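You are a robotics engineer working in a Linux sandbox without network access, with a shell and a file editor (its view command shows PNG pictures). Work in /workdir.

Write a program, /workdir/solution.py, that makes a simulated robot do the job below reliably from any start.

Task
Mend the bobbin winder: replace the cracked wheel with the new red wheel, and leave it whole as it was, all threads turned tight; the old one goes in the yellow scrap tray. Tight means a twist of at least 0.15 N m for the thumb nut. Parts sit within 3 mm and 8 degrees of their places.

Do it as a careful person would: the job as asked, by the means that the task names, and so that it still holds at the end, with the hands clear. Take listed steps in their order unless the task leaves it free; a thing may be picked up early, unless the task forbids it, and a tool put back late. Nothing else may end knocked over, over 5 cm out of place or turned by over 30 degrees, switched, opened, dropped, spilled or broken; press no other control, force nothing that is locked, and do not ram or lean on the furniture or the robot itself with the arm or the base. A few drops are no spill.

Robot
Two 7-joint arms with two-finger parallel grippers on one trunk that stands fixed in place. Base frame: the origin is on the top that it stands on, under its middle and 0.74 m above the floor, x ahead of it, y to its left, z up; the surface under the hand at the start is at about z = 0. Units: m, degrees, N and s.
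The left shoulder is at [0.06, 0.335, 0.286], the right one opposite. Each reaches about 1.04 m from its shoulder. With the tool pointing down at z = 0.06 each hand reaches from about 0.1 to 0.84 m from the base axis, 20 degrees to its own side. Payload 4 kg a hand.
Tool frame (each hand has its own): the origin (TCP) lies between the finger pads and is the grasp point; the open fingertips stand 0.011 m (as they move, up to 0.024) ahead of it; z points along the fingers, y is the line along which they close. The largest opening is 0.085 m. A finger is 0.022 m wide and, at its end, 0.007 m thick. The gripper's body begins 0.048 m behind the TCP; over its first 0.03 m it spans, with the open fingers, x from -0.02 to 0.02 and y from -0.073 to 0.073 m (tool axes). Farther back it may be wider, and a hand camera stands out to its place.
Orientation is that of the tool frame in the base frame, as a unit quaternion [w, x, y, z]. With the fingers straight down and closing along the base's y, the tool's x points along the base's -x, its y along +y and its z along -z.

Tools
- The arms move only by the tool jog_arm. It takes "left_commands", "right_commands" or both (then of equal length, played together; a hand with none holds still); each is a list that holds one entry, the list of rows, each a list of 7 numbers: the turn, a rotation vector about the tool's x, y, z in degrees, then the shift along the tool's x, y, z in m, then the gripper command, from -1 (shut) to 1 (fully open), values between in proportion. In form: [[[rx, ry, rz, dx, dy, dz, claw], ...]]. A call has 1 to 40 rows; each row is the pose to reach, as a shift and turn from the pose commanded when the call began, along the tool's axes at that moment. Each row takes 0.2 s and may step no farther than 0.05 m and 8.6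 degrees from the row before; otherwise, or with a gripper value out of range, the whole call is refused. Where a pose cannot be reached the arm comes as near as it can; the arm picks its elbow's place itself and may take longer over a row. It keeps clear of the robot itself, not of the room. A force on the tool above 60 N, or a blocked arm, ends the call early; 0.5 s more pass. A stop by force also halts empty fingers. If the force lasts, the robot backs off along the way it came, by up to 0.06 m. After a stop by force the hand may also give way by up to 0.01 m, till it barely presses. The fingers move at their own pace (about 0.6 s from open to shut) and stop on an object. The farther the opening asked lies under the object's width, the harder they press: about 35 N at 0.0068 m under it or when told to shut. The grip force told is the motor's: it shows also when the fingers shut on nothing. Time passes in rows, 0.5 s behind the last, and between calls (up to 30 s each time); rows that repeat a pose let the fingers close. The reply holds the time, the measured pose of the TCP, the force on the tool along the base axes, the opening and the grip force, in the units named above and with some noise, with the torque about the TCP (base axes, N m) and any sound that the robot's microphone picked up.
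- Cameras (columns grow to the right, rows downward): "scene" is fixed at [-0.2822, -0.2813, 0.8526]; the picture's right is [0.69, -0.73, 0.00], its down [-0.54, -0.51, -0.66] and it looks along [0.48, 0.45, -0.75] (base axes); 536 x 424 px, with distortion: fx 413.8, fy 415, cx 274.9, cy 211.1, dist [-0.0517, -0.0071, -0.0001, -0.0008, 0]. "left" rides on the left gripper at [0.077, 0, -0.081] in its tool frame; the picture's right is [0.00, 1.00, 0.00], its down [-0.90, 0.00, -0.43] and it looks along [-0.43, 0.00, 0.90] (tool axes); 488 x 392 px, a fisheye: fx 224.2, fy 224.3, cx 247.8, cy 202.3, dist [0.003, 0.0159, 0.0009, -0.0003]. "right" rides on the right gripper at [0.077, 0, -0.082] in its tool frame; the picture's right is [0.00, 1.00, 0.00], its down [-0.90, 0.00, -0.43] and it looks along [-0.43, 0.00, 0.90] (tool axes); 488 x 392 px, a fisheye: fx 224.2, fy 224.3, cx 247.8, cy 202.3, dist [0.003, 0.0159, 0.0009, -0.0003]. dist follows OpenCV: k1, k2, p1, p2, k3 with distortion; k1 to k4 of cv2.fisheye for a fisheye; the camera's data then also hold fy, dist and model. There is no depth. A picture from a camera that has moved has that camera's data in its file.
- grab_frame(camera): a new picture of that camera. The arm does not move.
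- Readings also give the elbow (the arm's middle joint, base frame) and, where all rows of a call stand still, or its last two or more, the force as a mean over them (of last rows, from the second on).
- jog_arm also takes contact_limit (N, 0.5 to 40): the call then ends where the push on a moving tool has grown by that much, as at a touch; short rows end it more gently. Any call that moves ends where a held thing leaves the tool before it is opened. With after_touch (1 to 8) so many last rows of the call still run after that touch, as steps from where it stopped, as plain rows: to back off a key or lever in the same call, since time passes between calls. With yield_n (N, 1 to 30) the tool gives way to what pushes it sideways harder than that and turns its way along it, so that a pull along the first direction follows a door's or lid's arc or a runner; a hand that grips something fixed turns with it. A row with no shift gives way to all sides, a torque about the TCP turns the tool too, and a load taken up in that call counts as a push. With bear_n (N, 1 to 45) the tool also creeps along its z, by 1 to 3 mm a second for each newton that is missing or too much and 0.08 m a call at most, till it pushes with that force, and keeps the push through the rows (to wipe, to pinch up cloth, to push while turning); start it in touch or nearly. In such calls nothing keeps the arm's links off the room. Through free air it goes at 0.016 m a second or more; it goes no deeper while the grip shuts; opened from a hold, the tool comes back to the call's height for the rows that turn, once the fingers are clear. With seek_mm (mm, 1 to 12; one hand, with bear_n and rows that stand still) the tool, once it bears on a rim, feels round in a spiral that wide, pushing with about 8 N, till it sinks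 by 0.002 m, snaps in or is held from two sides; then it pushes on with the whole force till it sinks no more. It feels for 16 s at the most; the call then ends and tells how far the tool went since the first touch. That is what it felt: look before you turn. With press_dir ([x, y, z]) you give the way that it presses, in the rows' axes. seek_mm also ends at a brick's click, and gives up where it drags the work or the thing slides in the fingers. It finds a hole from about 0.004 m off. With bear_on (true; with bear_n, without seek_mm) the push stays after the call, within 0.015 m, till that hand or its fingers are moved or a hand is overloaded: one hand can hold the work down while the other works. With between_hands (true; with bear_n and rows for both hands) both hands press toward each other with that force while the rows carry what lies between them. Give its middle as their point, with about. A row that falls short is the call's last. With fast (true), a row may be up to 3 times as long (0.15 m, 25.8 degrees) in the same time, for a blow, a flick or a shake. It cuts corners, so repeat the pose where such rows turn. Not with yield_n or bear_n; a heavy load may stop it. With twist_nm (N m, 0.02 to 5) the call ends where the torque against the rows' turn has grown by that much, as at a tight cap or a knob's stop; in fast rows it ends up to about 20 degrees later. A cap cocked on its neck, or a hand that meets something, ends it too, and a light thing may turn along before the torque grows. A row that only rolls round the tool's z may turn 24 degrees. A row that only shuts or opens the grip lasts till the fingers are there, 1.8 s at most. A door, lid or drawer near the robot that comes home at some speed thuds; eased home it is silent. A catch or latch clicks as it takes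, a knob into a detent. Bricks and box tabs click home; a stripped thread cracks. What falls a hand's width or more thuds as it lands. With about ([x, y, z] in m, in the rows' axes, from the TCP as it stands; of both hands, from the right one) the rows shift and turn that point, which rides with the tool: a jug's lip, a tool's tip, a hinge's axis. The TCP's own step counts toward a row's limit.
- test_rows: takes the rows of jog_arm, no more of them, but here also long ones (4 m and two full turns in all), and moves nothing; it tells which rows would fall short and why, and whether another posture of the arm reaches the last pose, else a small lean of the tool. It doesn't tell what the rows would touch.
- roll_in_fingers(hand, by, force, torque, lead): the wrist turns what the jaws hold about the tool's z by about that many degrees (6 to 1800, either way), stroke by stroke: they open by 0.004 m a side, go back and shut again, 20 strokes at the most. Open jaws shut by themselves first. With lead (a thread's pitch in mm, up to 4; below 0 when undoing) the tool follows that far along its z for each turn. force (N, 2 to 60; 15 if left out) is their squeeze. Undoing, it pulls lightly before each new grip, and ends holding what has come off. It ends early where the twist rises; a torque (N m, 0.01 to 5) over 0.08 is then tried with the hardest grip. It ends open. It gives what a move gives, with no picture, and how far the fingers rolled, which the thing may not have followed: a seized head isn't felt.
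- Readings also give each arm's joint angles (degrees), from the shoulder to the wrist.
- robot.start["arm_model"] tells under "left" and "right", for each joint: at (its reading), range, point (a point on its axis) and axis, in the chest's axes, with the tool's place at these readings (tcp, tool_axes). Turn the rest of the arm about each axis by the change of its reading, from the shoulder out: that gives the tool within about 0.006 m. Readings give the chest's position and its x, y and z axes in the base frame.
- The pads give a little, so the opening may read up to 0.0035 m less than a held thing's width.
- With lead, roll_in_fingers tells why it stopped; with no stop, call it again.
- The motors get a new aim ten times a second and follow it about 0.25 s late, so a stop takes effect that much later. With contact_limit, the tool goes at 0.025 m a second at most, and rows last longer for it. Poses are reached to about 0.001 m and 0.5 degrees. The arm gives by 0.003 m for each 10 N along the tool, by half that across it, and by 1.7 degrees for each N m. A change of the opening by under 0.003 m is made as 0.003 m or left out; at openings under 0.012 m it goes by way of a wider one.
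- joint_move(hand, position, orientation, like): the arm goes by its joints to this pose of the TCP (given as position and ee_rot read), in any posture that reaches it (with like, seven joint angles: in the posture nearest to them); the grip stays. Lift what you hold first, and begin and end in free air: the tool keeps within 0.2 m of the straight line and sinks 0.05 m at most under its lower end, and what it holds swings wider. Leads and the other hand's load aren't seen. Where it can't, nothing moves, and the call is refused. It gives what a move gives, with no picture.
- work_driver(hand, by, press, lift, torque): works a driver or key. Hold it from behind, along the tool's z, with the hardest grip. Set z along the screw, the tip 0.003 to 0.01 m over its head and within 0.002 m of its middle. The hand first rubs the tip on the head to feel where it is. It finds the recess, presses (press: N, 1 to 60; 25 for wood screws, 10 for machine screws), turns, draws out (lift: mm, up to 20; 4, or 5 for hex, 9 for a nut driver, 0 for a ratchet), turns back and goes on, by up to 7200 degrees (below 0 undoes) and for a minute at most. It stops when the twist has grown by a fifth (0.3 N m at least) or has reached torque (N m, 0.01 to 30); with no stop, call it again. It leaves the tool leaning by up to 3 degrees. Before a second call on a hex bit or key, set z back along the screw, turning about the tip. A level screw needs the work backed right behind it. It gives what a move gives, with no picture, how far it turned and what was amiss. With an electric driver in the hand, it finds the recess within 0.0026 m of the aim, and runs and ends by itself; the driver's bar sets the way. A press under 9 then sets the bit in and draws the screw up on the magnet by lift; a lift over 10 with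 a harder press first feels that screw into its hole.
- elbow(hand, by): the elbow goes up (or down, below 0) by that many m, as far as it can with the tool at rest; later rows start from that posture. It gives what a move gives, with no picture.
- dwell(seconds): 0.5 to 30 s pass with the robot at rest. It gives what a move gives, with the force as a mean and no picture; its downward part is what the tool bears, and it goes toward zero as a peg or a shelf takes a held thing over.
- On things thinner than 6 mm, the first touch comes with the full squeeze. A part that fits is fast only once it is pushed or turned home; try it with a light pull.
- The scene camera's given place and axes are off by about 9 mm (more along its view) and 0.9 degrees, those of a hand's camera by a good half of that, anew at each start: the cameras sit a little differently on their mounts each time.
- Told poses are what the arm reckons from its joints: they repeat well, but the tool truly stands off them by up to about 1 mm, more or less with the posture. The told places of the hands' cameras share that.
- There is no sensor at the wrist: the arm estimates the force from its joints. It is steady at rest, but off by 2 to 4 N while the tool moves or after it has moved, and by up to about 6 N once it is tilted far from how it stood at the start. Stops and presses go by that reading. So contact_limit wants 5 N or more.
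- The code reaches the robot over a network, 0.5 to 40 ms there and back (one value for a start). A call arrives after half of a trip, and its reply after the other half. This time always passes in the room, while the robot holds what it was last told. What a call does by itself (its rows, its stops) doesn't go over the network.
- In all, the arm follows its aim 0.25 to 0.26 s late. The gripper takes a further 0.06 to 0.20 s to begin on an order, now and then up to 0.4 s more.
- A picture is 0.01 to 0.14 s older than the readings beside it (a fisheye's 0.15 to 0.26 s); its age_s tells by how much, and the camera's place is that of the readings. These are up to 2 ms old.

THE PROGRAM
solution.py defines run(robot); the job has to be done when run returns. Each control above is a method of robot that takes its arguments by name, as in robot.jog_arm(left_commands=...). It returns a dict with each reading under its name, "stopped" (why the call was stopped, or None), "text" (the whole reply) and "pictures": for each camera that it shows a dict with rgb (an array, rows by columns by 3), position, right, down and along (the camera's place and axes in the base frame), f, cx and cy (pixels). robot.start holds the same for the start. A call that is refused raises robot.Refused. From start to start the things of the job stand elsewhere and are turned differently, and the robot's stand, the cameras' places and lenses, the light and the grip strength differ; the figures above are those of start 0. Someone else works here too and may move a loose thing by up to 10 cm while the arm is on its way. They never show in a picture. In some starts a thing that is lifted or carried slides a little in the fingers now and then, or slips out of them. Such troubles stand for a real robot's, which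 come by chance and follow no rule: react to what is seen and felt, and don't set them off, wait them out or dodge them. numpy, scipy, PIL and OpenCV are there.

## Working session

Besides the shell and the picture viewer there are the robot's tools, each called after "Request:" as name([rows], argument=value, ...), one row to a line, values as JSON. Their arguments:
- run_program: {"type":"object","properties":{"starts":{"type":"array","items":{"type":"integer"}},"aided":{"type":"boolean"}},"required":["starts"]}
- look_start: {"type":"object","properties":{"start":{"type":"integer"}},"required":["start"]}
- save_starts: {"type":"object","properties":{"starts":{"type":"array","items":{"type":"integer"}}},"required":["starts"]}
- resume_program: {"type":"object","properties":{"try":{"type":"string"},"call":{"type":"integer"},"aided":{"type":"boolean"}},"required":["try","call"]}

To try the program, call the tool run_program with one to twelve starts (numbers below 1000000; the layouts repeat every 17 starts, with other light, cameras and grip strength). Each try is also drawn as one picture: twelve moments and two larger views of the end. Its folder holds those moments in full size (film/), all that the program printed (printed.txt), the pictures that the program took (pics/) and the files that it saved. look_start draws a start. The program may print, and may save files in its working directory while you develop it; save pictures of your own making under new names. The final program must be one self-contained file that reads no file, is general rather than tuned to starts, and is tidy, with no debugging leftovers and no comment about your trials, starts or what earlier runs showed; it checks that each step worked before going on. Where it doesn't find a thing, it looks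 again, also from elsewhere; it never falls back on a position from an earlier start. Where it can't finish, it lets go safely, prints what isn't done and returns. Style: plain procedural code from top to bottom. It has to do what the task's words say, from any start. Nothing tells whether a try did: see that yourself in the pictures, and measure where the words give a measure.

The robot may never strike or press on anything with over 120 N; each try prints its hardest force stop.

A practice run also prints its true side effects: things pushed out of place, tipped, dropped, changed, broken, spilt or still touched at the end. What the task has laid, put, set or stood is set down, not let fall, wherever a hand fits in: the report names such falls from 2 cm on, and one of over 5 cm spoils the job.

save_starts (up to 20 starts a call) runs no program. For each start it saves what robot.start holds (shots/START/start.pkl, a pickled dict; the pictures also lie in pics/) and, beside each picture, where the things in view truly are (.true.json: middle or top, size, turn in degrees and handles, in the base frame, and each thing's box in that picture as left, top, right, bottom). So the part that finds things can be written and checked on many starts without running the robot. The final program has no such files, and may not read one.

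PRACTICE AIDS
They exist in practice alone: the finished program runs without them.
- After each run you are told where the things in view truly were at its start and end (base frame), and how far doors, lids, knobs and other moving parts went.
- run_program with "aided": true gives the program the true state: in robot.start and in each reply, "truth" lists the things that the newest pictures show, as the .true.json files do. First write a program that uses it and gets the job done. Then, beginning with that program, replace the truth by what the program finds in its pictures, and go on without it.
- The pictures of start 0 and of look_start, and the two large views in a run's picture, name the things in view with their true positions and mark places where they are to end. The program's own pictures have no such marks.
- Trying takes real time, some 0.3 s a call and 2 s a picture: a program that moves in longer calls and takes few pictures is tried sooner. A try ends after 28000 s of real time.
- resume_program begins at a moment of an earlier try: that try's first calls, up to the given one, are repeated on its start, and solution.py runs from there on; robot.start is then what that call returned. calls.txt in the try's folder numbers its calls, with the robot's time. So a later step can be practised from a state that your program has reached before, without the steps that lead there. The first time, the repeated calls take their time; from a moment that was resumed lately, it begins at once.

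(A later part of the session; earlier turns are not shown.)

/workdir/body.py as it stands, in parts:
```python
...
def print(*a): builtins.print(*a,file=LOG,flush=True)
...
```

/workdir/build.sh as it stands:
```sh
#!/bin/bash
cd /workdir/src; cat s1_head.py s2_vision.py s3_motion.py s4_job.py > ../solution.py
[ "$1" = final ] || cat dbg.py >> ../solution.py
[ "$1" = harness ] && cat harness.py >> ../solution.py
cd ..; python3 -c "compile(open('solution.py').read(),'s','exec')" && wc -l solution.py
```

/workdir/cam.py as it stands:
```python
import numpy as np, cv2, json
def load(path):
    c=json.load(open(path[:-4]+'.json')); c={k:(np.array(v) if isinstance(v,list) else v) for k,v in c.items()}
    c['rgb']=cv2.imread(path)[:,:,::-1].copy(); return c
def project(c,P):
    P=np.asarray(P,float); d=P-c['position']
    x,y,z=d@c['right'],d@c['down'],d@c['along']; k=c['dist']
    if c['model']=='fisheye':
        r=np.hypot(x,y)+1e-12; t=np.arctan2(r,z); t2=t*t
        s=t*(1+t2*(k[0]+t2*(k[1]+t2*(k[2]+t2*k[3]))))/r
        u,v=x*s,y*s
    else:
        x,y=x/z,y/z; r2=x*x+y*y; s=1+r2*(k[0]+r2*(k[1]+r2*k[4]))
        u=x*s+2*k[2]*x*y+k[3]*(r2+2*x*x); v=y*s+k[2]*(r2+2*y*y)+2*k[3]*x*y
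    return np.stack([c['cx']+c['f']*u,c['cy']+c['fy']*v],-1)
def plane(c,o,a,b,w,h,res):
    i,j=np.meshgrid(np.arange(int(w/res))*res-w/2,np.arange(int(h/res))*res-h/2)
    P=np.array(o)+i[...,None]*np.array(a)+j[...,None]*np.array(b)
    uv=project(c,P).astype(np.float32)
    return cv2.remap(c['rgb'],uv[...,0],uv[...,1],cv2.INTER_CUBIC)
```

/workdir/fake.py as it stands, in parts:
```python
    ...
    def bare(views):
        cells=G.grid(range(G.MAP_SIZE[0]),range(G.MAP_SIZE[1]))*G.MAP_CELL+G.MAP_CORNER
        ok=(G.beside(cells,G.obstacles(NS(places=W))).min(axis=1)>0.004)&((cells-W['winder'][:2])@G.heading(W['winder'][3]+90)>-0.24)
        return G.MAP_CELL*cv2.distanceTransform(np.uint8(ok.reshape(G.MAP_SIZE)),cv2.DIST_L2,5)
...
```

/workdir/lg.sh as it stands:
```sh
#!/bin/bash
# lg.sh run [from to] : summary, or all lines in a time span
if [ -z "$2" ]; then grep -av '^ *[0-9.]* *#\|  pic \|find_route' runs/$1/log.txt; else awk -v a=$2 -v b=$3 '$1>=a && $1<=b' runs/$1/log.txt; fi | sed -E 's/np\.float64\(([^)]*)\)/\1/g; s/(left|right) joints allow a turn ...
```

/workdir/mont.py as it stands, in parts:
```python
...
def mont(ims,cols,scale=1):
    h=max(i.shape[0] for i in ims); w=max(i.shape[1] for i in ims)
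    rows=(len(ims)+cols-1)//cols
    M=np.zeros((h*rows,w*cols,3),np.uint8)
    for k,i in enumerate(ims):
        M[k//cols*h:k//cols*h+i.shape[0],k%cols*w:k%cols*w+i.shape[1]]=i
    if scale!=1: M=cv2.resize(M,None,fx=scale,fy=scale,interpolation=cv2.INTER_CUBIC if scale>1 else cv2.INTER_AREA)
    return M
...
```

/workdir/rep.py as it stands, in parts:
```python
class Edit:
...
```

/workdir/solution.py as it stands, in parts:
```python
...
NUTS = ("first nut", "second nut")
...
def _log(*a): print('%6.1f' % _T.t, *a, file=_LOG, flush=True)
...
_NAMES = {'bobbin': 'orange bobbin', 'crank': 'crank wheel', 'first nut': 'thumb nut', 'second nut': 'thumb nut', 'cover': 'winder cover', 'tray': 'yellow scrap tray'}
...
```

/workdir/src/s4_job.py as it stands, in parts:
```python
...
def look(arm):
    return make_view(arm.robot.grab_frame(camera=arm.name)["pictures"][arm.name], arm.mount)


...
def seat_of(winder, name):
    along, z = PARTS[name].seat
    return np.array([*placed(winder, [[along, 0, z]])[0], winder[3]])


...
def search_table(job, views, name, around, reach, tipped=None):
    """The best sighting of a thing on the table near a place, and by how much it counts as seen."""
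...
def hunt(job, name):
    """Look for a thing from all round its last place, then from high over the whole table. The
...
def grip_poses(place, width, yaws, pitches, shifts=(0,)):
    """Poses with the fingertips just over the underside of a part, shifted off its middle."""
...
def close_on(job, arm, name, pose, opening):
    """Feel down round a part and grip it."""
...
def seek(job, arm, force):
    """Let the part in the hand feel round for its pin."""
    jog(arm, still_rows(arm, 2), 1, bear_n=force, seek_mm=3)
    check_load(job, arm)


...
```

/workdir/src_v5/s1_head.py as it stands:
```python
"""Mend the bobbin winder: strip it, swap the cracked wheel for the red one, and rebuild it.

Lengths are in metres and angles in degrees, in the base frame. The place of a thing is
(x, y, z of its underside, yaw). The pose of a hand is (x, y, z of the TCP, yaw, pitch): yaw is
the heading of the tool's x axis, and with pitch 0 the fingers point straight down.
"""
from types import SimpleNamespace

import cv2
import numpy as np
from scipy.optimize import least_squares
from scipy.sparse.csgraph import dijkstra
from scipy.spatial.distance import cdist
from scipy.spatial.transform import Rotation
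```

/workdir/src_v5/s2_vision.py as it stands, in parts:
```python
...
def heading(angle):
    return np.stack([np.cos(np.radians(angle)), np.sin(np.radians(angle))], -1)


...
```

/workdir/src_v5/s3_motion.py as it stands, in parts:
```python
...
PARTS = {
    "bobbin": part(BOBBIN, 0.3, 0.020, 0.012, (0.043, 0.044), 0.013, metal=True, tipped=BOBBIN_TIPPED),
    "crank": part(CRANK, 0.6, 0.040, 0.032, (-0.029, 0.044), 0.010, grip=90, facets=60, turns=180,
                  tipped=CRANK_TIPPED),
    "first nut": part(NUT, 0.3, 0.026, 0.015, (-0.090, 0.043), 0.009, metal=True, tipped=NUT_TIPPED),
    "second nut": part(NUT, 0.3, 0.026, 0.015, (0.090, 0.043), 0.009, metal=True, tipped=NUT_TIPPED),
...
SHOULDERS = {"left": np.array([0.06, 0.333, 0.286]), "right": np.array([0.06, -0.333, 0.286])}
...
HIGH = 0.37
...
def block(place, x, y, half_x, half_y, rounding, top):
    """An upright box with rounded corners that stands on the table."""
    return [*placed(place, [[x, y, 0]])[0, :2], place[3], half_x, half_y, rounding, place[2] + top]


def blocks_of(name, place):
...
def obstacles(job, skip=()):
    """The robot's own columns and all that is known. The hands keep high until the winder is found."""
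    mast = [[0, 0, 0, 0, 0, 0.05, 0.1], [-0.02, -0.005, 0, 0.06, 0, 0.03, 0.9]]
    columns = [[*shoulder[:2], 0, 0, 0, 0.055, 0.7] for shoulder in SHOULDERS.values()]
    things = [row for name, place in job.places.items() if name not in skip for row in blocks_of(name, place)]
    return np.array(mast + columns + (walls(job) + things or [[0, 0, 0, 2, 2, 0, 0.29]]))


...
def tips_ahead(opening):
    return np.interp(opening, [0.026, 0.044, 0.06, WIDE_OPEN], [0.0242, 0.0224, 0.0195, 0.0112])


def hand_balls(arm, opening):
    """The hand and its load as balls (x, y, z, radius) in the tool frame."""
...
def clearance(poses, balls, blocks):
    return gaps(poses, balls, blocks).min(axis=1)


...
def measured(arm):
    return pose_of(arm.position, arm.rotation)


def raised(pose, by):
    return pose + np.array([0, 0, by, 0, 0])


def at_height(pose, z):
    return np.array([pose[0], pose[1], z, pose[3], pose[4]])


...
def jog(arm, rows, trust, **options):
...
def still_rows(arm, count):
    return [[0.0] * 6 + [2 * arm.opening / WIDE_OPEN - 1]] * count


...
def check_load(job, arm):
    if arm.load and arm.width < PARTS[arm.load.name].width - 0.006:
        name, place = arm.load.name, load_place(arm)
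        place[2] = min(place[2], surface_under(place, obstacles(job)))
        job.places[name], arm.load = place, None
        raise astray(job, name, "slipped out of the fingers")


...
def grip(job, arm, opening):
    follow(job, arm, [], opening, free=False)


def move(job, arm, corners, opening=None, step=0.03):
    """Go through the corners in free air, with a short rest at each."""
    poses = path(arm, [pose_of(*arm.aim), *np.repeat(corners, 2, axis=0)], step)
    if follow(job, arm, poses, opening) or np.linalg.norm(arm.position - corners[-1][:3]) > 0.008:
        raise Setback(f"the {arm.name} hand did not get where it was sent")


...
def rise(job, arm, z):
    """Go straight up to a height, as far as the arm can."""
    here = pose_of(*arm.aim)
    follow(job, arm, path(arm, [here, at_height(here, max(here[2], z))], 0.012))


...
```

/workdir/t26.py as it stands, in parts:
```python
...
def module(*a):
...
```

```bash
cd /workdir && ./lg.sh 023_start220 | grep -n -A45 'slipped' | head -120
```

```text
65: 448.0 !! Setback the first nut slipped out of the fingers in follow
66- 453.1 approach left [0.181, -0.2071, 0.16, 330.0, 0.0] 
67- 455.6 approach left [0.141, -0.1671, 0.16, 270.0, 0.0] 
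68- 459.2 approach left [0.261, -0.3271, 0.16, 210.0, 0.0] 
69- 459.2 search_table ('first nut', 0, [0.1868, -0.3222, 0.0, 0.0], 0.37, 'TRUE [0.187, -0.323] z[0.0, 0.015] yaw 35.0 tilt 180 d=[-0.2, 0.8]') 
70- 459.2 search_table ('first nut', 90, [0.1864, -0.3227, 0.0, -32.5], 0.23, 'TRUE [0.187, -0.323] z[0.0, 0.015] yaw 35.0 tilt 180 d=[-0.6, 0.3]') 
71- 459.2 search_heaps ('first nut', [0.1868, -0.3222, 0.03, 0.0], -0.65, ', 0.015] yaw 35.0 tilt 180 d=[-0.2, 0.8]') 
72- 459.2 search_all ('first nut', 180, [0.1868, -0.3222, 0.0, 0.0], 0.37, 'TRUE [0.187, -0.323] z[0.0, 0.015] yaw 35.0 tilt 180 d=[-0.2, 0.8]') 
73- 465.3 approach left [0.1879, -0.3242, 0.0277, 300.0, -8.0] 
74- 469.4 hold first nut [ 1.6  0.  27.6] pitch -8.0 -> 50 askew
75- 487.9 approach left [0.0647, -0.1324, 0.0165, 45.4, 50.0] 
76- 494.6   test: left hand would fall short: row 6, 7 (row 6: the arm would meet the robot's body; short by 0.027 m and 100.0 degrees; another posture of the arm reaches the last pose)
77- 494.6   test: left hand would fall short: row 6, 7 (row 6: the arm would meet the robot's body; short by 0.017 m and 101.0 degrees; another posture of the arm reaches the last pose)
78- 494.6   test: left hand would fall short: row 5, 6, 7 (row 5: the arm would meet the other arm; short by 0.015 m and 157.0 degrees; another posture of the arm reaches the last pose)
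79- 494.6   test: left hand would fall short: row 5, 6, 7 (row 5: the arm would meet the other arm; short by 0.015 m and 157.0 degrees; another posture of the arm reaches the last pose)
80- 494.6   test: left hand would fall short: row 6, 7, 8 (row 6: the arm would meet the other arm; short by 0.005 m and 141.0 degrees; another posture of the arm reaches the last pose)
81- 494.6   test: left hand would fall short: row 6, 7, 8 (row 6: the arm would meet the other arm; short by 0.008 m and 141.0 degrees; another posture of the arm reaches the last pose)
82- 494.6   test: left hand would fall short: row 6, 7 (row 6: the arm would meet the robot's body; short by 0.009 m and 101.0 degrees; another posture of the arm reaches the last pose)
83- 494.6   test: left hand would fall short: row 5, 6 (row 5: the arm would meet the robot's body; short by 0.007 m and 100.0 degrees; another posture of the arm reaches the last pose)
84- 494.6   test: left hand would fall short: row 5, 6, 7 (row 5: the arm would meet the other arm; short by 0.01 m and 179.0 degrees; another posture of the arm reaches the last pose)
85- 494.6   test: left hand would fall short: row 6, 7, 8 (row 6: the arm would meet the other arm; short by 0.012 m and 178.0 degrees; another posture of the arm reaches the last pose)
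86- 501.1 approach left [0.0399, -0.1569, 0.16, 60.0, 0.0] cpu 1.7
87- 509.0 approach left [-0.0001, -0.1169, 0.16, 300.0, 0.0] 
88- 511.9 approach left [0.1199, -0.0769, 0.16, 300.0, 0.0] 
89- 511.9 search_table ('first nut', 0, [0.0871, -0.1122, 0.0, 0.0], 0.45, 'TRUE [0.087, -0.112] z[0.0, 0.015] yaw 133.0 tilt 180 d=[0.1, -0.2]') 
90- 511.9 search_table ('first nut', 90, [0.087, -0.1143, 0.0, 67.1], 0.25, 'TRUE [0.087, -0.112] z[0.0, 0.015] yaw 133.0 tilt 180 d=[-0.0, -2.3]') 
91- 511.9 search_heaps ('first nut', [0.0871, -0.1122, 0.03, 0.0], -0.65, ' 0.015] yaw 133.0 tilt 180 d=[0.1, -0.2]') 
92- 511.9 search_all ('first nut', 180, [0.0871, -0.1122, 0.0, 0.0], 0.45, 'TRUE [0.087, -0.112] z[0.0, 0.015] yaw 133.0 tilt 180 d=[0.1, -0.2]') 
93- 520.5 approach left [0.081, -0.1183, 0.0278, 225.0, -32.0] 
94- 525.1 hold first nut [ 7.4 -0.  27.9] pitch -32.0 -> 50 askew
95- 545.0 approach left [0.0577, -0.1448, 0.0123, 30.4, 50.0] 
96- 551.7   test: left hand would fall short: row 6, 7 (row 6: the arm would meet the robot's body; short by 0.008 m and 81.0 degrees; another posture of the arm reaches the last pose)
97- 551.7   test: left hand would fall short: row 6, 7 (row 6: the arm would meet the robot's body; short by 0.008 m and 81.0 degrees; another posture of the arm reaches the last pose)
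98- 551.7   test: left hand would fall short: row 6, 7 (row 6: the arm would meet the robot's body; short by 0.005 m and 69.0 degrees; another posture of the arm reaches the last pose)
99- 551.7   test: left hand would fall short: row 6, 7 (row 6: the arm would meet the robot's body; short by 0.009 m and 72.0 degrees; another posture of the arm reaches the last pose)
100- 551.7   test: left hand would fall short: row 5, 6 (row 5: the arm would meet the robot's body; short by 0.017 m and 115.0 degrees; another posture of the arm reaches the last pose)
101- 551.7   test: left hand would fall short: row 6, 7 (row 6: the arm would meet the robot's body; short by 0.013 m and 107.0 degrees; another posture of the arm reaches the last pose)
102- 559.0 approach left [0.0008, -0.1314, 0.16, 30.0, 0.0] cpu 1.0
103- 567.3 approach left [0.0008, -0.1314, 0.16, 300.0, 0.0] 
104- 571.0 approach left [0.2008, -0.0914, 0.16, 240.0, 0.0] 
105- 571.0 search_table ('first nut', 0, [0.0756, -0.1395, 0.0, 0.0], 0.12, 'TRUE [0.074, -0.14] z[-0.004, 0.03] yaw -60.0 tilt 90 d=[1.6, 0.5]') 
106- 571.0 search_table ('first nut', 90, [0.0755, -0.1389, 0.0, 34.0], 0.24, 'TRUE [0.074, -0.14] z[-0.004, 0.03] yaw -60.0 tilt 90 d=[1.5, 1.1]') 
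107- 571.0 search_heaps ('first nut', [0.0755, -0.1389, 0.03, 0.0], -0.65, '04, 0.03] yaw -60.0 tilt 90 d=[1.5, 1.1]') 
108- 571.0 search_all ('first nut', 90, [0.0755, -0.1389, 0.0, 34.0], 0.24, 'TRUE [0.074, -0.14] z[-0.004, 0.03] yaw -60.0 tilt 90 d=[1.5, 1.1]') 
109- 576.5 approach left [0.081, -0.1353, 0.0283, 214.0, 24.0] 
110- 580.8 hold first nut [ 0.1 -0.  16.1] pitch 24.0 -> -32 askew
```

```bash
cd /workdir && python3 - <<'E'
import numpy as np, base64, zlib
b=np.load('runs/023_start220/bare.npy'); print(b.shape,b.dtype)
E
cat > src/resume220.py <<'E'


# ================= resume harness (not part of the final program)
def _ready(job):
    if job.worker.name != 'left': job.worker, job.helper = job.helper, job.worker
    job.active = job.worker
    arm = job.worker
    arm.home = np.array([*(arm.shoulder[:2] + 0.5 * heading(-45)), HIGH, -45, 0])
    arm.mount = np.array([-0.004, -0.0017, -0.0058, *np.radians([0.03, -0.4, 0.23])]); arm.calibrated = True
    arm.opening = arm.width
    winder = np.array([0.2303, -0.2516, 0.0, -44.6])
    job.places = {'winder': winder, 'leaflet': np.array([0.2787, -0.2116, 0.0, -45.2]), 'tray': np.array([0.312, -0.4062, 0.0, 9.5])}
    job.seats = {name: seat_of(winder, name) for name in PARTS}
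    job.taken = [block(job.places["leaflet"], 0, 0.3, 0.215, 0.2, 0, 0)]
    job.threaded = {}
    job.bare = _BARE
    for n, p in _PLACES.items(): job.places[n] = np.array(p)
    job.lost.add('red wheel')
STEPS = [('ready', _ready, ())] + STEPS[7:8]
E
python3 - <<'E'
import numpy as np, base64, zlib
b=np.load('/workdir/runs/023_start220/bare.npy')
s=base64.b64encode(zlib.compress(b.tobytes())).decode()
print(len(s))
open('/workdir/src/resume220.py','a').write("import base64, zlib\n_BARE = np.frombuffer(zlib.decompress(base64.b64decode('%s')), np.float16).reshape(225, 350).astype(np.float32)\n" % s)
E
ls runs/022_start220/pics | head -40; ls runs/022_start220/film
```

```text
(225, 350) float16
27328
000_left.json
000_left.png
000_right.json
000_right.png
000_scene.json
000_scene.png
008_left.json
008_left.png
013_left.json
013_left.png
019_left.json
019_left.png
024_left.json
024_left.png
027_left.json
027_left.png
032_left.json
032_left.png
036_left.json
036_left.png
207_left.json
207_left.png
210_left.json
210_left.png
213_left.json
213_left.png
236_left.json
236_left.png
240_left.json
240_left.png
244_left.json
244_left.png
270_left.json
270_left.png
274_left.json
274_left.png
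278_left.json
278_left.png
292_left.json
292_left.png
00_0s.png
01_22s.png
02_60s.png
03_83s.png
04_123s.png
05_160s.png
06_227s.png
07_284s.png
08_426s.png
09_526s.png
10_686s.png
11_724s.png
```

```bash
cd /workdir && cat >> src/resume220.py <<'E'
_PLACES = {'red wheel': [0.16, -0.14, 0, 0]}
_ready0 = _ready
def _ready(job):
    _ready0(job)
    arm = job.worker
    arm.robot.grab_frame(camera='scene'); arm.robot.grab_frame(camera='left'); arm.robot.grab_frame(camera='right')
    for t in _T.truth: _log(t['name'], t['centre'], t['yaw'], t['tilt'])
    nuts = list(NUTS)
    for t in _T.truth:
        for n in ('bobbin', 'crank', 'cover', 'cracked wheel'):
            if t['name'] == _NAMES.get(n, n): job.places[n] = np.array([*t['centre'][:2], t['foot_top_z'][0], t['yaw']])
        if t['name'] == 'thumb nut' and nuts: job.places[nuts.pop()] = np.array([*t['centre'][:2], 0, 0])
STEPS[0] = ('ready', _ready, ())
E
./build.sh && cat src/resume220.py >> solution.py && grep -n grab_frame runs/022_start220/calls.txt | sed -n 1,22p
```

```text
1563 solution.py
7:7 9.2 s grab_frame
11:11 13.1 s grab_frame
16:16 17.9 s grab_frame
20:20 23.5 s grab_frame
23:23 25.1 s grab_frame
27:27 29.0 s grab_frame
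31:31 32.9 s grab_frame
170:170 348.4 s grab_frame
173:173 350.9 s grab_frame
176:176 353.2 s grab_frame
197:197 410.9 s grab_frame
201:201 413.9 s grab_frame
205:205 417.9 s grab_frame
229:229 452.5 s grab_frame
233:233 459.2 s grab_frame
237:237 464.3 s grab_frame
250:250 481.1 s grab_frame
254:254 485.1 s grab_frame
257:257 487.0 s grab_frame
270:270 505.9 s grab_frame
275:275 512.2 s grab_frame
279:279 517.0 s grab_frame
```

Request:
resume_program(try="022_start220", call=246, aided=true)

```text
start 220: the program ran to its end; ended at 548 s after 56 calls; force stops 0; side effects: none; picture: runs/024_start220/film.png
truly, at the start (base frame, m): drive wheel middle [0.21, -0.231, 0.034], turned -45.0 degrees; red wheel middle [0.065, -0.193, 0.006], turned 80.0 degrees; winder cover middle [0.23, -0.252, 0.039], turned -45.0 degrees; crank wheel middle [0.21, -0.231, 0.06], turned -45.0 degrees; orange bobbin middle [0.261, -0.282, 0.05], turned -45.0 degrees; thumb nut middle [0.167, -0.188, 0.05], turned -45.0 degrees; thumb nut middle [0.294, -0.315, 0.05], turned -45.0 degrees; cracked wheel middle [0.242, -0.263, 0.02], turned -45.0 degrees; winder scrap top [0.311, -0.409, 0.004], turned -171.0 degrees; leaflet middle [0.349, -0.142, 0.133], turned -45.0 degrees; yellow scrap tray middle [0.311, -0.409, 0.013], turned -171.0 degrees
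truly, at the end (base frame, m): drive wheel middle [0.21, -0.231, 0.034], turned -44.0 degrees; winding spindle middle [0.261, -0.282, 0.035], turned -44.0 degrees; red wheel middle [0.242, -0.263, 0.02], turned -12.0 degrees; winder cover middle [0.02, -0.132, 0.005], turned -135.0 degrees; crank wheel middle [0.108, -0.132, 0.016], turned 0.0 degrees; orange bobbin middle [0.184, -0.357, 0.006], turned -45.0 degrees; thumb nut middle [0.185, -0.312, 0.007], turned 30.0 degrees; thumb nut middle [0.124, 0.077, 0.007], turned -44.0 degrees; cracked wheel middle [0.31, -0.408, 0.01], turned -74.0 degrees; winder scrap top [0.311, -0.409, 0.004], turned -171.0 degrees; leaflet middle [0.349, -0.142, 0.133], turned -45.0 degrees; yellow scrap tray middle [0.311, -0.409, 0.013], turned -171.0 degrees
Setback: the red wheel was not between the fingers.
The winder is mended and the cracked wheel is in the tray.
```

```bash
cd /workdir && W=260 ./lg.sh 024_start220 0 2000 | grep -v ' pic ' | head -90
```

```text
   0.0 ===== _ready () real 620
   0.0 drive wheel [0.21, -0.231, 0.034] -45.0 0
   0.0 winding spindle [0.26, -0.282, 0.035] -45.0 0
   0.0 red wheel [0.169, -0.133, 0.006] -81.0 0
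   0.0 winder cover [0.02, -0.132, 0.005] -135.0 0
   0.0 crank wheel [0.108, -0.132, 0.016] 0.0 0
   0.0 orange bobbin [0.184, -0.357, 0.006] -45.0 0
   0.0 thumb nut [0.185, -0.312, 0.007] 30.0 0
   0.0 cracked wheel [0.31, -0.408, 0.01] -74.0 0
   0.0 leaflet [0.349, -0.142, 0.133] -45.0 0
   0.0 yellow scrap tray [0.311, -0.409, 0.013] -171.0 0
   0.0 ===== put_back ('red wheel',) real 623
 479.1   #5 l jog 8  [0.1506, -0.1252, 0.1407, -70.3, 0.3] w 0.0853 0.0 F [0.5, 1.8, -2.3] el [0.08, 0.11, 0.65]  J[240.0, -180.0]
 481.0   #6 l jog 7  [0.1199, -0.0599, 0.1606, -30.3, -0.1] w 0.0853 0.1 F [-0.8, 0.6, -1.7] el [0.04, 0.17, 0.67]  J[290.0, -170.0]
 481.0 approach left [0.12, -0.06, 0.16, 330.0, 0.0] 
 481.0 find_route [[0.125, -0.103, 0.16, -58.1, 0.0], [0.08, -0.1, 0.16, -90.0, 0.0]] 
 482.7   #9 l jog 5  [0.1254, -0.1036, 0.1592, -58.0, -0.2] w 0.0853 0.1 F [-2.1, 1.9, -1.1] el [0.06, 0.14, 0.66]  J[260.0, -190.0]
 484.2   #10 l jog 5  [0.08, -0.0994, 0.16, 269.8, -0.2] w 0.0853 0.1 F [-0.1, 1.7, -0.7] el [0.06, 0.15, 0.66]  J[230.0, -210.0]
 484.2 approach left [0.08, -0.1, 0.16, 270.0, 0.0] 
 486.2   #13 l jog 6  [0.2405, -0.1395, 0.1597, 240.1, -0.2] w 0.0853 0.0 F [-1.2, 0.0, -1.6] el [0.14, 0.11, 0.63]  J[170.0, -260.0]
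 486.2 approach left [0.24, -0.14, 0.16, 240.0, 0.0] 
 486.2 search_table ('red wheel', 0, [0.1693, -0.1316, 0.0, 0.0], 0.5, 'TRUE [0.169, -0.133] z[0.0, 0.012] yaw -81.0 tilt 0 d=[0.3, 1.4]') 
 486.2 search_table ('red wheel', 90, [0.1655, -0.1285, 0.0, 129.3], -0.06, 'TRUE [0.169, -0.133] z[0.0, 0.012] yaw -81.0 tilt 0 d=[-3.5, 4.5]') 
 486.2 search_heaps ('red wheel', [0.1693, -0.1318, 0.0, 0.0], 0.62, '.0, 0.012] yaw -81.0 tilt 0 d=[0.3, 1.2]') 
 486.2 search_all ('red wheel', 0, [0.1693, -0.1318, 0.0, 0.0], 0.62, 'TRUE [0.169, -0.133] z[0.0, 0.012] yaw -81.0 tilt 0 d=[0.3, 1.2]') 
 488.4   #16 l jog 5  [0.1691, -0.1317, 0.0893, 240.1, -0.2] w 0.0499 0.1 F [0.1, -0.8, -0.9] el [0.12, 0.08, 0.62]  J[180.0, -190.0]
 488.4 approach left [0.1693, -0.1318, 0.0259, 240.0, 0.0] 
 489.5   #17 l jog 3  [0.1691, -0.1316, 0.0509, 240.3, -0.2] w 0.0499 0.2 F [0.3, 0.8, -1.6] el [0.12, 0.06, 0.6]  J[180.0, -170.0]
 491.5   #18 l jog 7 {'contact_limit': 8} [0.1697, -0.1322, 0.0326, 240.3, 0.5] w 0.0499 0.1 F [-0.6, 1.4, 0.9] el [0.13, 0.05, 0.59] STOP row 7 : touchJ[180.0, -170.0]
 492.6   #19 l jog 3 {'contact_limit': 8} [0.1693, -0.1317, 0.033, 239.6, 0.0] w 0.0499 0.2 F [0.0, 1.6, 1.2] el [0.13, 0.05, 0.59] STOP row 3 : touchJ[180.0, -170.0]
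 492.6 !! Setback the red wheel was not between the fingers in close_on
 494.7   #20 l jog 8  [0.1695, -0.133, 0.1197, 239.6, -0.1] w 0.0499 0.1 F [-0.7, 0.0, 0.0] el [0.12, 0.1, 0.63]  J[180.0, -210.0]
 497.6   #22 l jog 9  [0.1424, -0.1325, 0.1331, -70.2, -0.3] w 0.0853 0.0 F [-0.2, -0.8, -2.0] el [0.07, 0.1, 0.64]  J[240.0, -160.0]
 499.7   #23 l jog 8  [0.116, -0.1323, 0.1468, -20.1, -0.1] w 0.0853 0.0 F [0.2, 0.0, 0.2] el [0.02, 0.11, 0.64]  J[290.0, -110.0]
 500.8   #24 l elb 0 {'by': 0.3} [0.1161, -0.1324, 0.1465, -20.2, -0.2] w 0.0853 0.1 F [-0.3, -0.1, -2.5] el [0.04, 0.11, 0.64]  left hand out of reach, approached as far as the arm can: row 1
 502.9   #25 l jog 8  [0.0894, -0.1314, 0.1596, 30.0, 0.2] w 0.0853 0.0 F [0.0, 1.2, -1.4] el [0.0, 0.11, 0.64]  J[350.0, -90.0]
 504.1   #26 l elb 0 {'by': 0.3} [0.0897, -0.1316, 0.16, 30.0, 0.1] w 0.0853 0.1 F [-0.2, -1.2, -1.2] el [0.03, 0.12, 0.65]  left hand out of reach, approached as far as the arm can: row 1
 504.1 approach left [0.0893, -0.1318, 0.16, 30.0, 0.0] 
 506.6   #29 l jog 9  [0.0494, -0.1323, 0.1598, -29.8, -0.2] w 0.0853 0.1 F [0.0, 0.1, -1.2] el [0.05, 0.12, 0.65]  J[290.0, -140.0]
 506.6 approach left [0.0493, -0.1318, 0.16, 330.0, 0.0] 
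 508.3   #32 l jog 5  [0.1693, -0.1319, 0.1595, -29.7, -0.2] w 0.0853 0.1 F [0.8, -0.1, -1.5] el [0.1, 0.12, 0.65]  J[280.0, -160.0]
 508.3 approach left [0.1693, -0.1318, 0.16, 330.0, 0.0] 
 508.3 search_table ('red wheel', 0, [0.1694, -0.1319, 0.0, 0.0], 0.51, 'TRUE [0.169, -0.133] z[0.0, 0.012] yaw -81.0 tilt 0 d=[0.4, 1.1]') 
 508.3 search_table ('red wheel', 90, [0.1694, -0.1392, 0.0, 21.1], -0.07, 'TRUE [0.169, -0.133] z[0.0, 0.012] yaw -81.0 tilt 0 d=[0.4, -6.2]') 
 508.3 search_heaps ('red wheel', [0.1694, -0.1314, 0.0, 0.0], 0.63, '.0, 0.012] yaw -81.0 tilt 0 d=[0.4, 1.6]') 
 508.3 search_all ('red wheel', 0, [0.1694, -0.1314, 0.0, 0.0], 0.63, 'TRUE [0.169, -0.133] z[0.0, 0.012] yaw -81.0 tilt 0 d=[0.4, 1.6]') 
 511.4   #35 l jog 8  [0.169, -0.1315, 0.1249, -75.3, 0.1] w 0.0499 0.0 F [-0.4, 0.1, 0.0] el [0.13, 0.11, 0.64]  J[230.0, -210.0]
 513.3   #36 l jog 7  [0.1692, -0.132, 0.09, 239.9, -0.1] w 0.0499 0.1 F [1.4, -0.4, -2.3] el [0.18, 0.1, 0.62]  J[180.0, -250.0]
 513.3 approach left [0.1694, -0.1314, 0.0259, 240.0, 0.0] 
 514.4   #37 l jog 3  [0.1692, -0.132, 0.0507, 240.0, -0.1] w 0.0499 0.0 F [-0.3, 1.4, -1.8] el [0.18, 0.07, 0.6]  J[180.0, -240.0]
 516.4   #38 l jog 7 {'contact_limit': 8} [0.1697, -0.1313, 0.0317, 240.1, 0.2] w 0.0499 0.1 F [-0.1, 2.6, 0.0] el [0.18, 0.06, 0.59] STOP row 7 : touchJ[180.0, -230.0]
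 517.5   #39 l jog 3 {'contact_limit': 8} [0.1696, -0.1311, 0.0254, 240.0, -0.1] w 0.0499 0.1 F [0.3, 2.2, -1.8] el [0.18, 0.06, 0.58]  J[180.0, -230.0]
 518.6   #40 l jog 1  [0.1715, -0.1302, 0.0271, 240.3, -0.5] w 0.0335 35.7 F [4.6, 4.3, 1.0] el [0.18, 0.06, 0.58]  J[180.0, -230.0]
 518.6 hold red wheel [ 2.4  0.  27.1] pitch 0.0 -> 0 
 519.9   #41 l jog 4  [0.1688, -0.1324, 0.061, 239.9, -0.3] w 0.0335 35.5 F [-0.3, -0.5, -1.1] el [0.18, 0.08, 0.6]  J[180.0, -250.0]
 519.9 find_route [[0.214, -0.214, 0.134, -76.6, -0.1], [0.234, -0.249, 0.091, -59.0, -0.0], [0.24, -0.261, 0.066, -44.6, 0.0]] 
 521.9   #43 l jog 7  [0.214, -0.2135, 0.1335, -76.7, -0.1] w 0.0335 35.9 F [0.0, 1.5, -1.7] el [0.16, 0.06, 0.59]  J[210.0, -210.0]
 523.2   #44 l jog 4  [0.2337, -0.2499, 0.0904, -59.0, -0.3] w 0.0332 35.8 F [1.5, -1.0, -1.3] el [0.17, 0.02, 0.55]  J[220.0, -190.0]
 524.3   #45 l jog 3  [0.2403, -0.2614, 0.0658, -44.7, 0.3] w 0.0332 35.6 F [1.6, 0.6, -0.5] el [0.16, 0.0, 0.53]  J[230.0, -170.0]
 524.3 approach left [0.24, -0.2612, 0.0411, -44.6, 0.0] 
 524.3 check_hold red wheel [ 2.4  0.  27.1] 120 -> [-1.1  0.4 27.1] 120.0 TRUE [0.241, -0.263] z[0.043, 0.055] yaw -11.0 tilt 0 d=[-1.6, 2.0]
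 525.2   #47 l jog 2  [0.2426, -0.2635, 0.059, -44.7, 0.3] w 0.0332 35.6 F [-0.2, 0.0, -0.8] el [0.16, -0.0, 0.52]  J[230.0, -170.0]
 527.3   #48 l jog 11 {'contact_limit': 6} [0.2423, -0.2632, 0.0495, -44.7, -0.4] w 0.0332 35.3 F [-0.2, 0.8, -0.1] el [0.17, -0.0, 0.52] STOP row 8 : touchJ[230.0, -170.0]
 538.9   #49 l jog 2 {'bear_n': 7, 'seek_mm': 3} [0.2412, -0.2612, 0.0373, -46.2, -0.6] w 0.0332 35.7 F [-0.6, -2.0, 1.1] el [0.17, -0.01, 0.51] STOP row 2 : it sank and bears again, or is held from two sidesJ[230.0, -180.0] | the left tool went since the firs
 538.9 push_home short -3.8 side [-1.6  2.1] 
 539.9   #50 l jog 1  [0.2411, -0.261, 0.0371, -46.2, -0.6] w 0.0484 0.1 F [-1.0, 1.3, -1.4] el [0.17, -0.01, 0.51]  J[230.0, -180.0]
 541.4   #51 l jog 5  [0.2428, -0.2628, 0.0915, -44.8, 0.1] w 0.0484 0.0 F [0.2, 0.2, -1.2] el [0.16, 0.01, 0.54]  J[230.0, -170.0]
 541.4 sight ('red wheel', [0.2423, -0.2618, 0.014, 75.4], 0.58, 'moved', array([0.6, 1. ]), 'TRUE [0.242, -0.263] z[0.014, 0.026] yaw -12.0 tilt 0 d=[0.3, 1.2]') 
 542.5   #53 l jog 3  [0.2431, -0.2628, 0.12, -44.8, 0.2] w 0.0484 0.0 F [-0.2, -0.8, 0.1] el [0.16, 0.02, 0.55]  J[230.0, -170.0]
 542.5 find_route [[0.33, -0.14, 0.37, -44.8, 0.0], [0.414, -0.021, 0.37, -45.0, 0.0]] 
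 545.9   #55 l jog 11  [0.3291, -0.1396, 0.3701, -44.8, 0.2] w 0.0853 0.0 F [1.3, 0.8, -1.5] el [0.18, 0.13, 0.64]  J[210.0, -170.0]
 547.6   #56 l jog 6  [0.4128, -0.0207, 0.3706, -44.8, 0.2] w 0.0853 0.0 F [-0.7, -0.2, -1.8] el [0.19, 0.2, 0.67]  J[190.0, -190.0]
 547.6 end real 712
```

```bash
cd /workdir && ls runs/024_start220/pics runs/024_start220/film | tail -50; cat mont.py
```

```text
runs/024_start220/film:
00_0s.png
01_22s.png
02_46s.png
03_78s.png
04_103s.png
05_130s.png
06_170s.png
07_213s.png
08_268s.png
09_377s.png
10_472s.png
11_548s.png

runs/024_start220/pics:
290_scene.json
290_scene.png
291_left.json
291_left.png
292_right.json
292_right.png
296_left.json
296_left.png
300_left.json
300_left.png
303_left.json
303_left.png
317_left.json
317_left.png
320_left.json
320_left.png
323_left.json
323_left.png
336_left.json
336_left.png
343_left.json
343_left.png
import cv2,numpy as np,sys
def mont(ims,cols,scale=1):
    h=max(i.shape[0] for i in ims); w=max(i.shape[1] for i in ims)
    rows=(len(ims)+cols-1)//cols
    M=np.zeros((h*rows,w*cols,3),np.uint8)
    for k,i in enumerate(ims):
        M[k//cols*h:k//cols*h+i.shape[0],k%cols*w:k%cols*w+i.shape[1]]=i
    if scale!=1: M=cv2.resize(M,None,fx=scale,fy=scale,interpolation=cv2.INTER_CUBIC if scale>1 else cv2.INTER_AREA)
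    return M
if __name__=='__main__':
    out=sys.argv[1]; cols=int(sys.argv[2]); sc=float(sys.argv[3])
    ims=[]
    for f in sys.argv[4:]:
        im=cv2.imread(f); cv2.putText(im,f[-28:],(2,12),0,0.4,(0,255,255),1); ims.append(im)
    cv2.imwrite(out,mont(ims,cols,sc))
```

```bash
cd /workdir && python3 - <<'E'
import cv2,numpy as np
from mont import mont
ims=[]
for n in ('296','300','303','317','320','323'):
    im=cv2.imread(f'runs/024_start220/pics/{n}_left.png')
    r=im[...,2].astype(int)-im[...,1]-20
    r=cv2.GaussianBlur(np.float32(r),(0,0),5); y,x=np.unravel_index(r.argmax(),r.shape)
    im=cv2.copyMakeBorder(im,70,70,70,70,0)
    ims.append(im[y:y+140,x:x+140])
cv2.imwrite('v/a.png',mont(ims,3,3.5))
E
```

```text
(no output)
```

View /workdir/v/a.png

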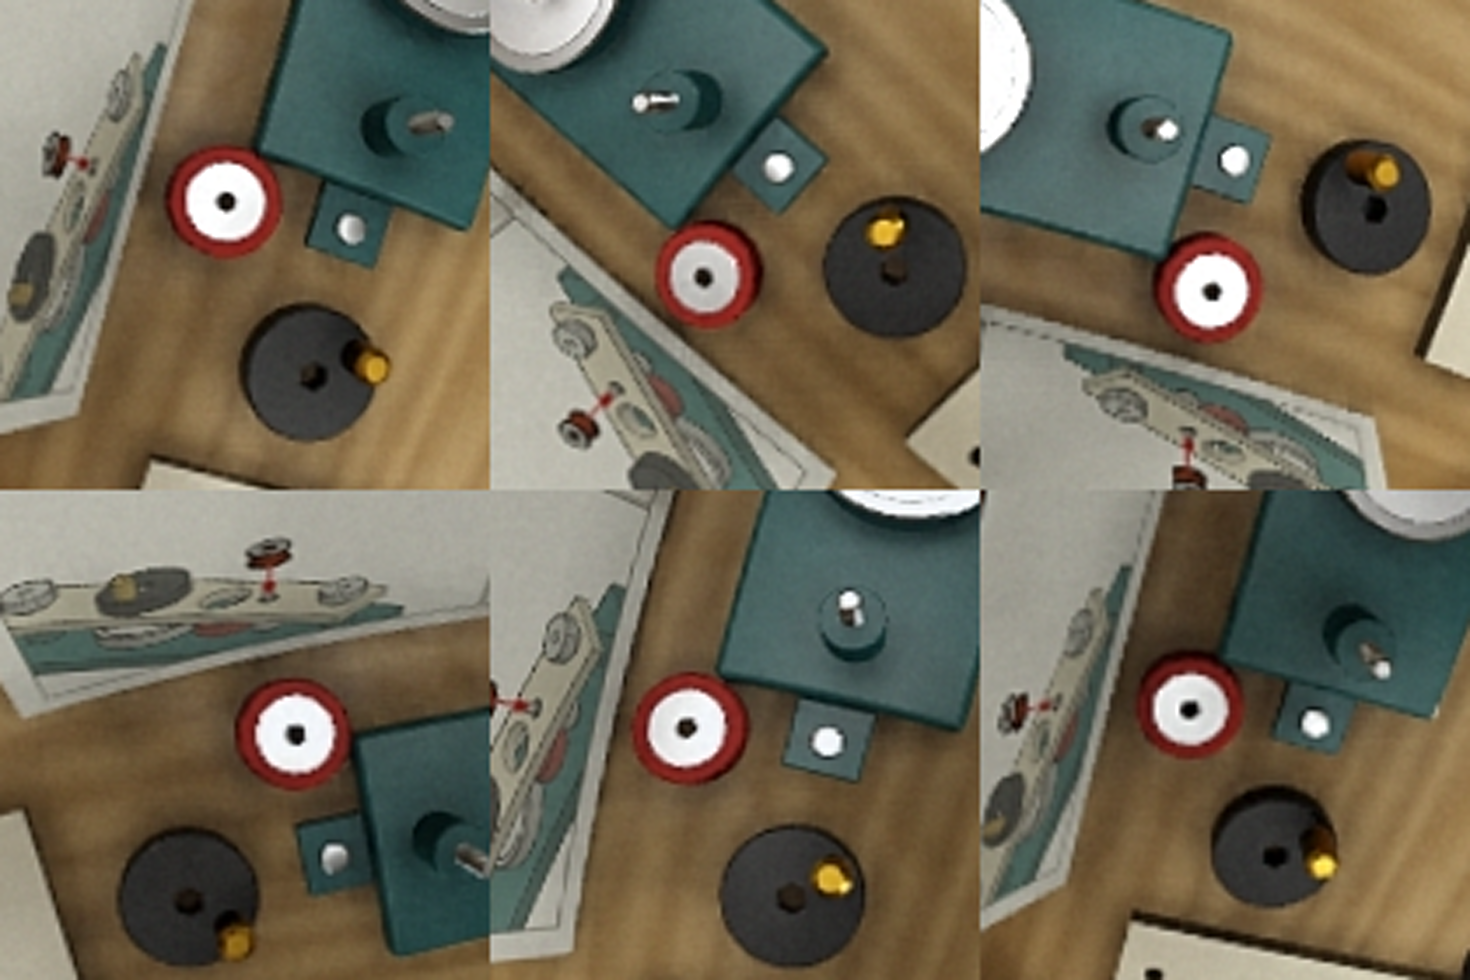

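```bash
cd /workdir && cat dev.py | head -50; cat runs/022_start220/pics/024_left.json | head -c 700; echo; cat rep.py
```

```text
import numpy as np, cv2, json, glob, time, sys
from cam import load
from mont import mont
def module(*parts):
    g={}
    exec(''.join(open('/workdir/src/'+p).read() for p in parts),g); return g
def draw(g,view,rgb,shape,place,scale=3,size=None,colour=(0,255,0)):
    P=g['placed'](np.array(place,float),shape.points); u,v=g['project'](view,P)
    im=cv2.resize(rgb[:,:,::-1],None,fx=scale,fy=scale,interpolation=cv2.INTER_CUBIC)
    for a,b in zip(u,v): cv2.circle(im,(int((a+.5)*scale*16-8),int((b+.5)*scale*16-8)),14,colour,-1,cv2.LINE_AA,4)
    if size:
        cx,cy=int(u.mean()*scale),int(v.mean()*scale); w,h=size
        im=cv2.copyMakeBorder(im,h,h,w,w,0)[max(0,cy+h-h//2):cy+h+h//2,max(0,cx+w-w//2):cx+w+w//2]
    return im
{"position": [0.2459, -0.1688, 0.2067], "right": [0.7152, -0.6989, 0.0008], "down": [-0.6317, -0.6459, 0.4289], "along": [-0.2991, -0.3073, -0.9034], "f": 224.2, "cx": 247.8, "cy": 202.3, "fy": 224.3, "dist": [0.003, 0.0159, 0.0009, -0.0003], "model": "fisheye", "age_s": 0.195}
class Edit:
    def __init__(s,p): s.p='/workdir/src/'+p; s.s=open(s.p).read()
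    def __call__(s,a,b):
        assert s.s.count(a)==1,(s.s.count(a),a); s.s=s.s.replace(a,b); open(s.p,'w').write(s.s)
    def between(s,a,b,new):
        i=s.s.index(a); j=s.s.index(b,i); s.s=s.s[:i]+new+s.s[j:]; open(s.p,'w').write(s.s)
```

```bash
cd /workdir && cat > t27.py <<'E'
import numpy as np, dev
from types import SimpleNamespace
g=dev.module('s1_head.py','s2_vision.py','s3_motion.py','s4_job.py'); globals().update(g)
job=SimpleNamespace(places={'winder':np.array([0.2303,-0.2516,0,-44.6]),'leaflet':np.array([0.2787,-0.2116,0,-45.2]),'crank':np.array([0.108,-0.132,0,0]),'cover':np.array([0.02,-0.132,0,-135])},setbacks=1,chance=np.random.default_rng(0))
arm=SimpleNamespace(load=None,shoulder=SHOULDERS['left'])
place=np.array([0.1693,-0.1318,0,0])
def square(opening):
    h,t=opening/2,tips_ahead(opening)
    return np.array([(x,s*(h+y),t,0) for x in np.linspace(-.011,.011,9) for y in (0,.0035,.007) for s in (-1,1)])
W=np.array(blocks_of('winder',job.places['winder'])); L=np.array(blocks_of('leaflet',job.places['leaflet']))
for yaw in (210,225,240,255):
  for sh in (-.4,-.2,0,.2,.4):
    p=grip_poses(place,0.034,[yaw],[0],[sh*0.017])
    print(yaw,sh,'balls open %.1f shut %.1f | square base open %.1f shut %.1f leaflet open %.1f'%tuple(1000*clearance(p,b,B)[0] for b,B in ((hand_balls(arm,.05),obstacles(job)),(hand_balls(arm,.034),obstacles(job)),(square(.05),W),(square(.034),W),(square(.05),L))))
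E
python3 t27.py
```

```text
210 -0.4 balls open -4.4 shut -2.3 | square base open -5.1 shut -3.0 leaflet open -4.0
210 -0.2 balls open -7.4 shut -5.6 | square base open -7.4 shut -3.6 leaflet open -0.7
210 0 balls open -7.4 shut -4.8 | square base open -7.4 shut -4.1 leaflet open 2.6
210 0.2 balls open -7.4 shut -3.9 | square base open -7.4 shut -4.0 leaflet open 5.9
210 0.4 balls open -7.4 shut -3.0 | square base open -7.4 shut -3.8 leaflet open 9.2
225 -0.4 balls open 3.1 shut 3.1 | square base open 3.0 shut 3.1 leaflet open 3.5
225 -0.2 balls open -0.3 shut -0.3 | square base open -0.4 shut -0.3 leaflet open 6.9
225 0 balls open -3.7 shut -3.7 | square base open -3.8 shut -3.7 leaflet open 10.3
225 0.2 balls open -7.1 shut -7.1 | square base open -7.2 shut -6.3 leaflet open 13.7
225 0.4 balls open -7.4 shut -7.4 | square base open -7.4 shut -6.3 leaflet open 17.1
240 -0.4 balls open -4.0 shut -1.9 | square base open 9.7 shut 7.7 leaflet open -4.2
240 -0.2 balls open -0.7 shut 1.3 | square base open 6.4 shut 4.4 leaflet open -0.9
240 0 balls open 2.5 shut 2.0 | square base open 3.1 shut 1.1 leaflet open 2.4
240 0.2 balls open 0.7 shut -1.3 | square base open -0.2 shut -2.2 leaflet open 5.7
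240 0.4 balls open -2.6 shut -4.6 | square base open -3.5 shut -4.6 leaflet open 9.0
255 -0.4 balls open -10.6 shut -6.5 | square base open 16.2 shut 12.2 leaflet open -10.1
255 -0.2 balls open -7.6 shut -3.6 | square base open 13.2 shut 9.3 leaflet open -7.1
255 0 balls open -4.7 shut -0.7 | square base open 10.3 shut 6.3 leaflet open -4.2
255 0.2 balls open -1.8 shut 2.0 | square base open 7.3 shut 3.3 leaflet open -1.3
255 0.4 balls open -0.4 shut 1.3 | square base open 4.3 shut 0.4 leaflet open 1.7
```

```bash
cd /workdir && cat > /tmp/e1.py <<'E'
from rep import Edit
e=Edit('s4_job.py')
e('''def seek(job, arm, force):
    """Let the part in the hand feel round for its pin."""
    jog(arm, still_rows(arm, 2), 1, bear_n=force, seek_mm=3)
    check_load(job, arm)


''','')
e('''    """Feel down round a part and grip it."""
''','''    """Feel down round a part and grip it. A finger that lands on a neighbour feels for the gap."""
''')
e('''    if pose[2] + 0.003 < arm.position[2] < pose[2] + 0.006:
''','''    if name in job.lost and pose[2] + 0.006 < arm.position[2] < pose[2] + 0.014:
        seek(job, arm, 5, 5)
        move(job, arm, [at_height(measured(arm), max(pose[2], arm.position[2]))])
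    if pose[2] + 0.003 < arm.position[2] < pose[2] + 0.006:
''')
e=Edit('s3_motion.py')
e('''def raise_elbow(job, arm):''','''def seek(job, arm, force, millimetres=3):
    """Let the fingers, or the part in them, feel round until they sink in."""
    jog(arm, still_rows(arm, 2), 1, bear_n=force, seek_mm=millimetres)
    check_load(job, arm)


def raise_elbow(job, arm):''')
E
PYTHONPATH=. python3 /tmp/e1.py && cat > src/resume220b.py <<'E'
def _trial(job):
    arm = job.worker; name = 'red wheel'
    hunt(job, name); place0 = job.places[name].copy()
    for yaw, shift, bias in ((240, 0, -0.002), (240, 0, -0.004), (225, -0.4, -0.004), (225, -0.4, 0.007), (255, 0.4, -0.003), (240, 0, 0.005)):
        _log('TRIAL', yaw, shift, bias)
        place = place0.copy(); place[:2] += bias * heading(45.4)
        pose = grip_poses(place, 0.034, [yaw], [0], [shift * 0.017])[0]
        move(job, arm, [raised(pose, 0.064)], 0.05)
        try:
            close_on(job, arm, name, pose, 0.05); _log('GOT IT', arm.width)
            grip(job, arm, 0.05)
        except Setback as e: _log('MISSED')
        rise(job, arm, 0.12)
        v = look(arm); place0 = search_table(job, [v], name, place0, 0.03)[0]
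STEPS = [STEPS[0], ('t', _trial, ())]
E
./build.sh && cat src/resume220.py src/resume220b.py >> solution.py
```

```text
1566 solution.py
```

Request:
resume_program(try="022_start220", call=246, aided=true)

```text
start 220: the program ran to its end; ended at 617 s after 72 calls; force stops 0; side effects: none; picture: runs/025_start220/film.png
truly, at the start (base frame, m): drive wheel middle [0.21, -0.231, 0.034], turned -45.0 degrees; red wheel middle [0.065, -0.193, 0.006], turned 80.0 degrees; winder cover middle [0.23, -0.252, 0.039], turned -45.0 degrees; crank wheel middle [0.21, -0.231, 0.06], turned -45.0 degrees; orange bobbin middle [0.261, -0.282, 0.05], turned -45.0 degrees; thumb nut middle [0.167, -0.188, 0.05], turned -45.0 degrees; thumb nut middle [0.294, -0.315, 0.05], turned -45.0 degrees; cracked wheel middle [0.242, -0.263, 0.02], turned -45.0 degrees; winder scrap top [0.311, -0.409, 0.004], turned -171.0 degrees; leaflet middle [0.349, -0.142, 0.133], turned -45.0 degrees; yellow scrap tray middle [0.311, -0.409, 0.013], turned -171.0 degrees
truly, at the end (base frame, m): drive wheel middle [0.21, -0.231, 0.034], turned -45.0 degrees; winding spindle middle [0.26, -0.282, 0.035], turned -45.0 degrees; red wheel middle [0.169, -0.132, 0.006], turned -81.0 degrees; winder cover middle [0.02, -0.132, 0.005], turned -135.0 degrees; crank wheel middle [0.107, -0.131, 0.016], turned 0.0 degrees; orange bobbin middle [0.184, -0.357, 0.006], turned -45.0 degrees; thumb nut middle [0.185, -0.312, 0.007], turned 30.0 degrees; thumb nut middle [0.124, 0.077, 0.007], turned -44.0 degrees; cracked wheel middle [0.31, -0.408, 0.01], turned -74.0 degrees; winder scrap top [0.311, -0.409, 0.004], turned -171.0 degrees; leaflet middle [0.349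, -0.142, 0.133], turned -45.0 degrees; yellow scrap tray middle [0.311, -0.409, 0.013], turned -171.0 degrees
The winder is mended and the cracked wheel is in the tray.
```

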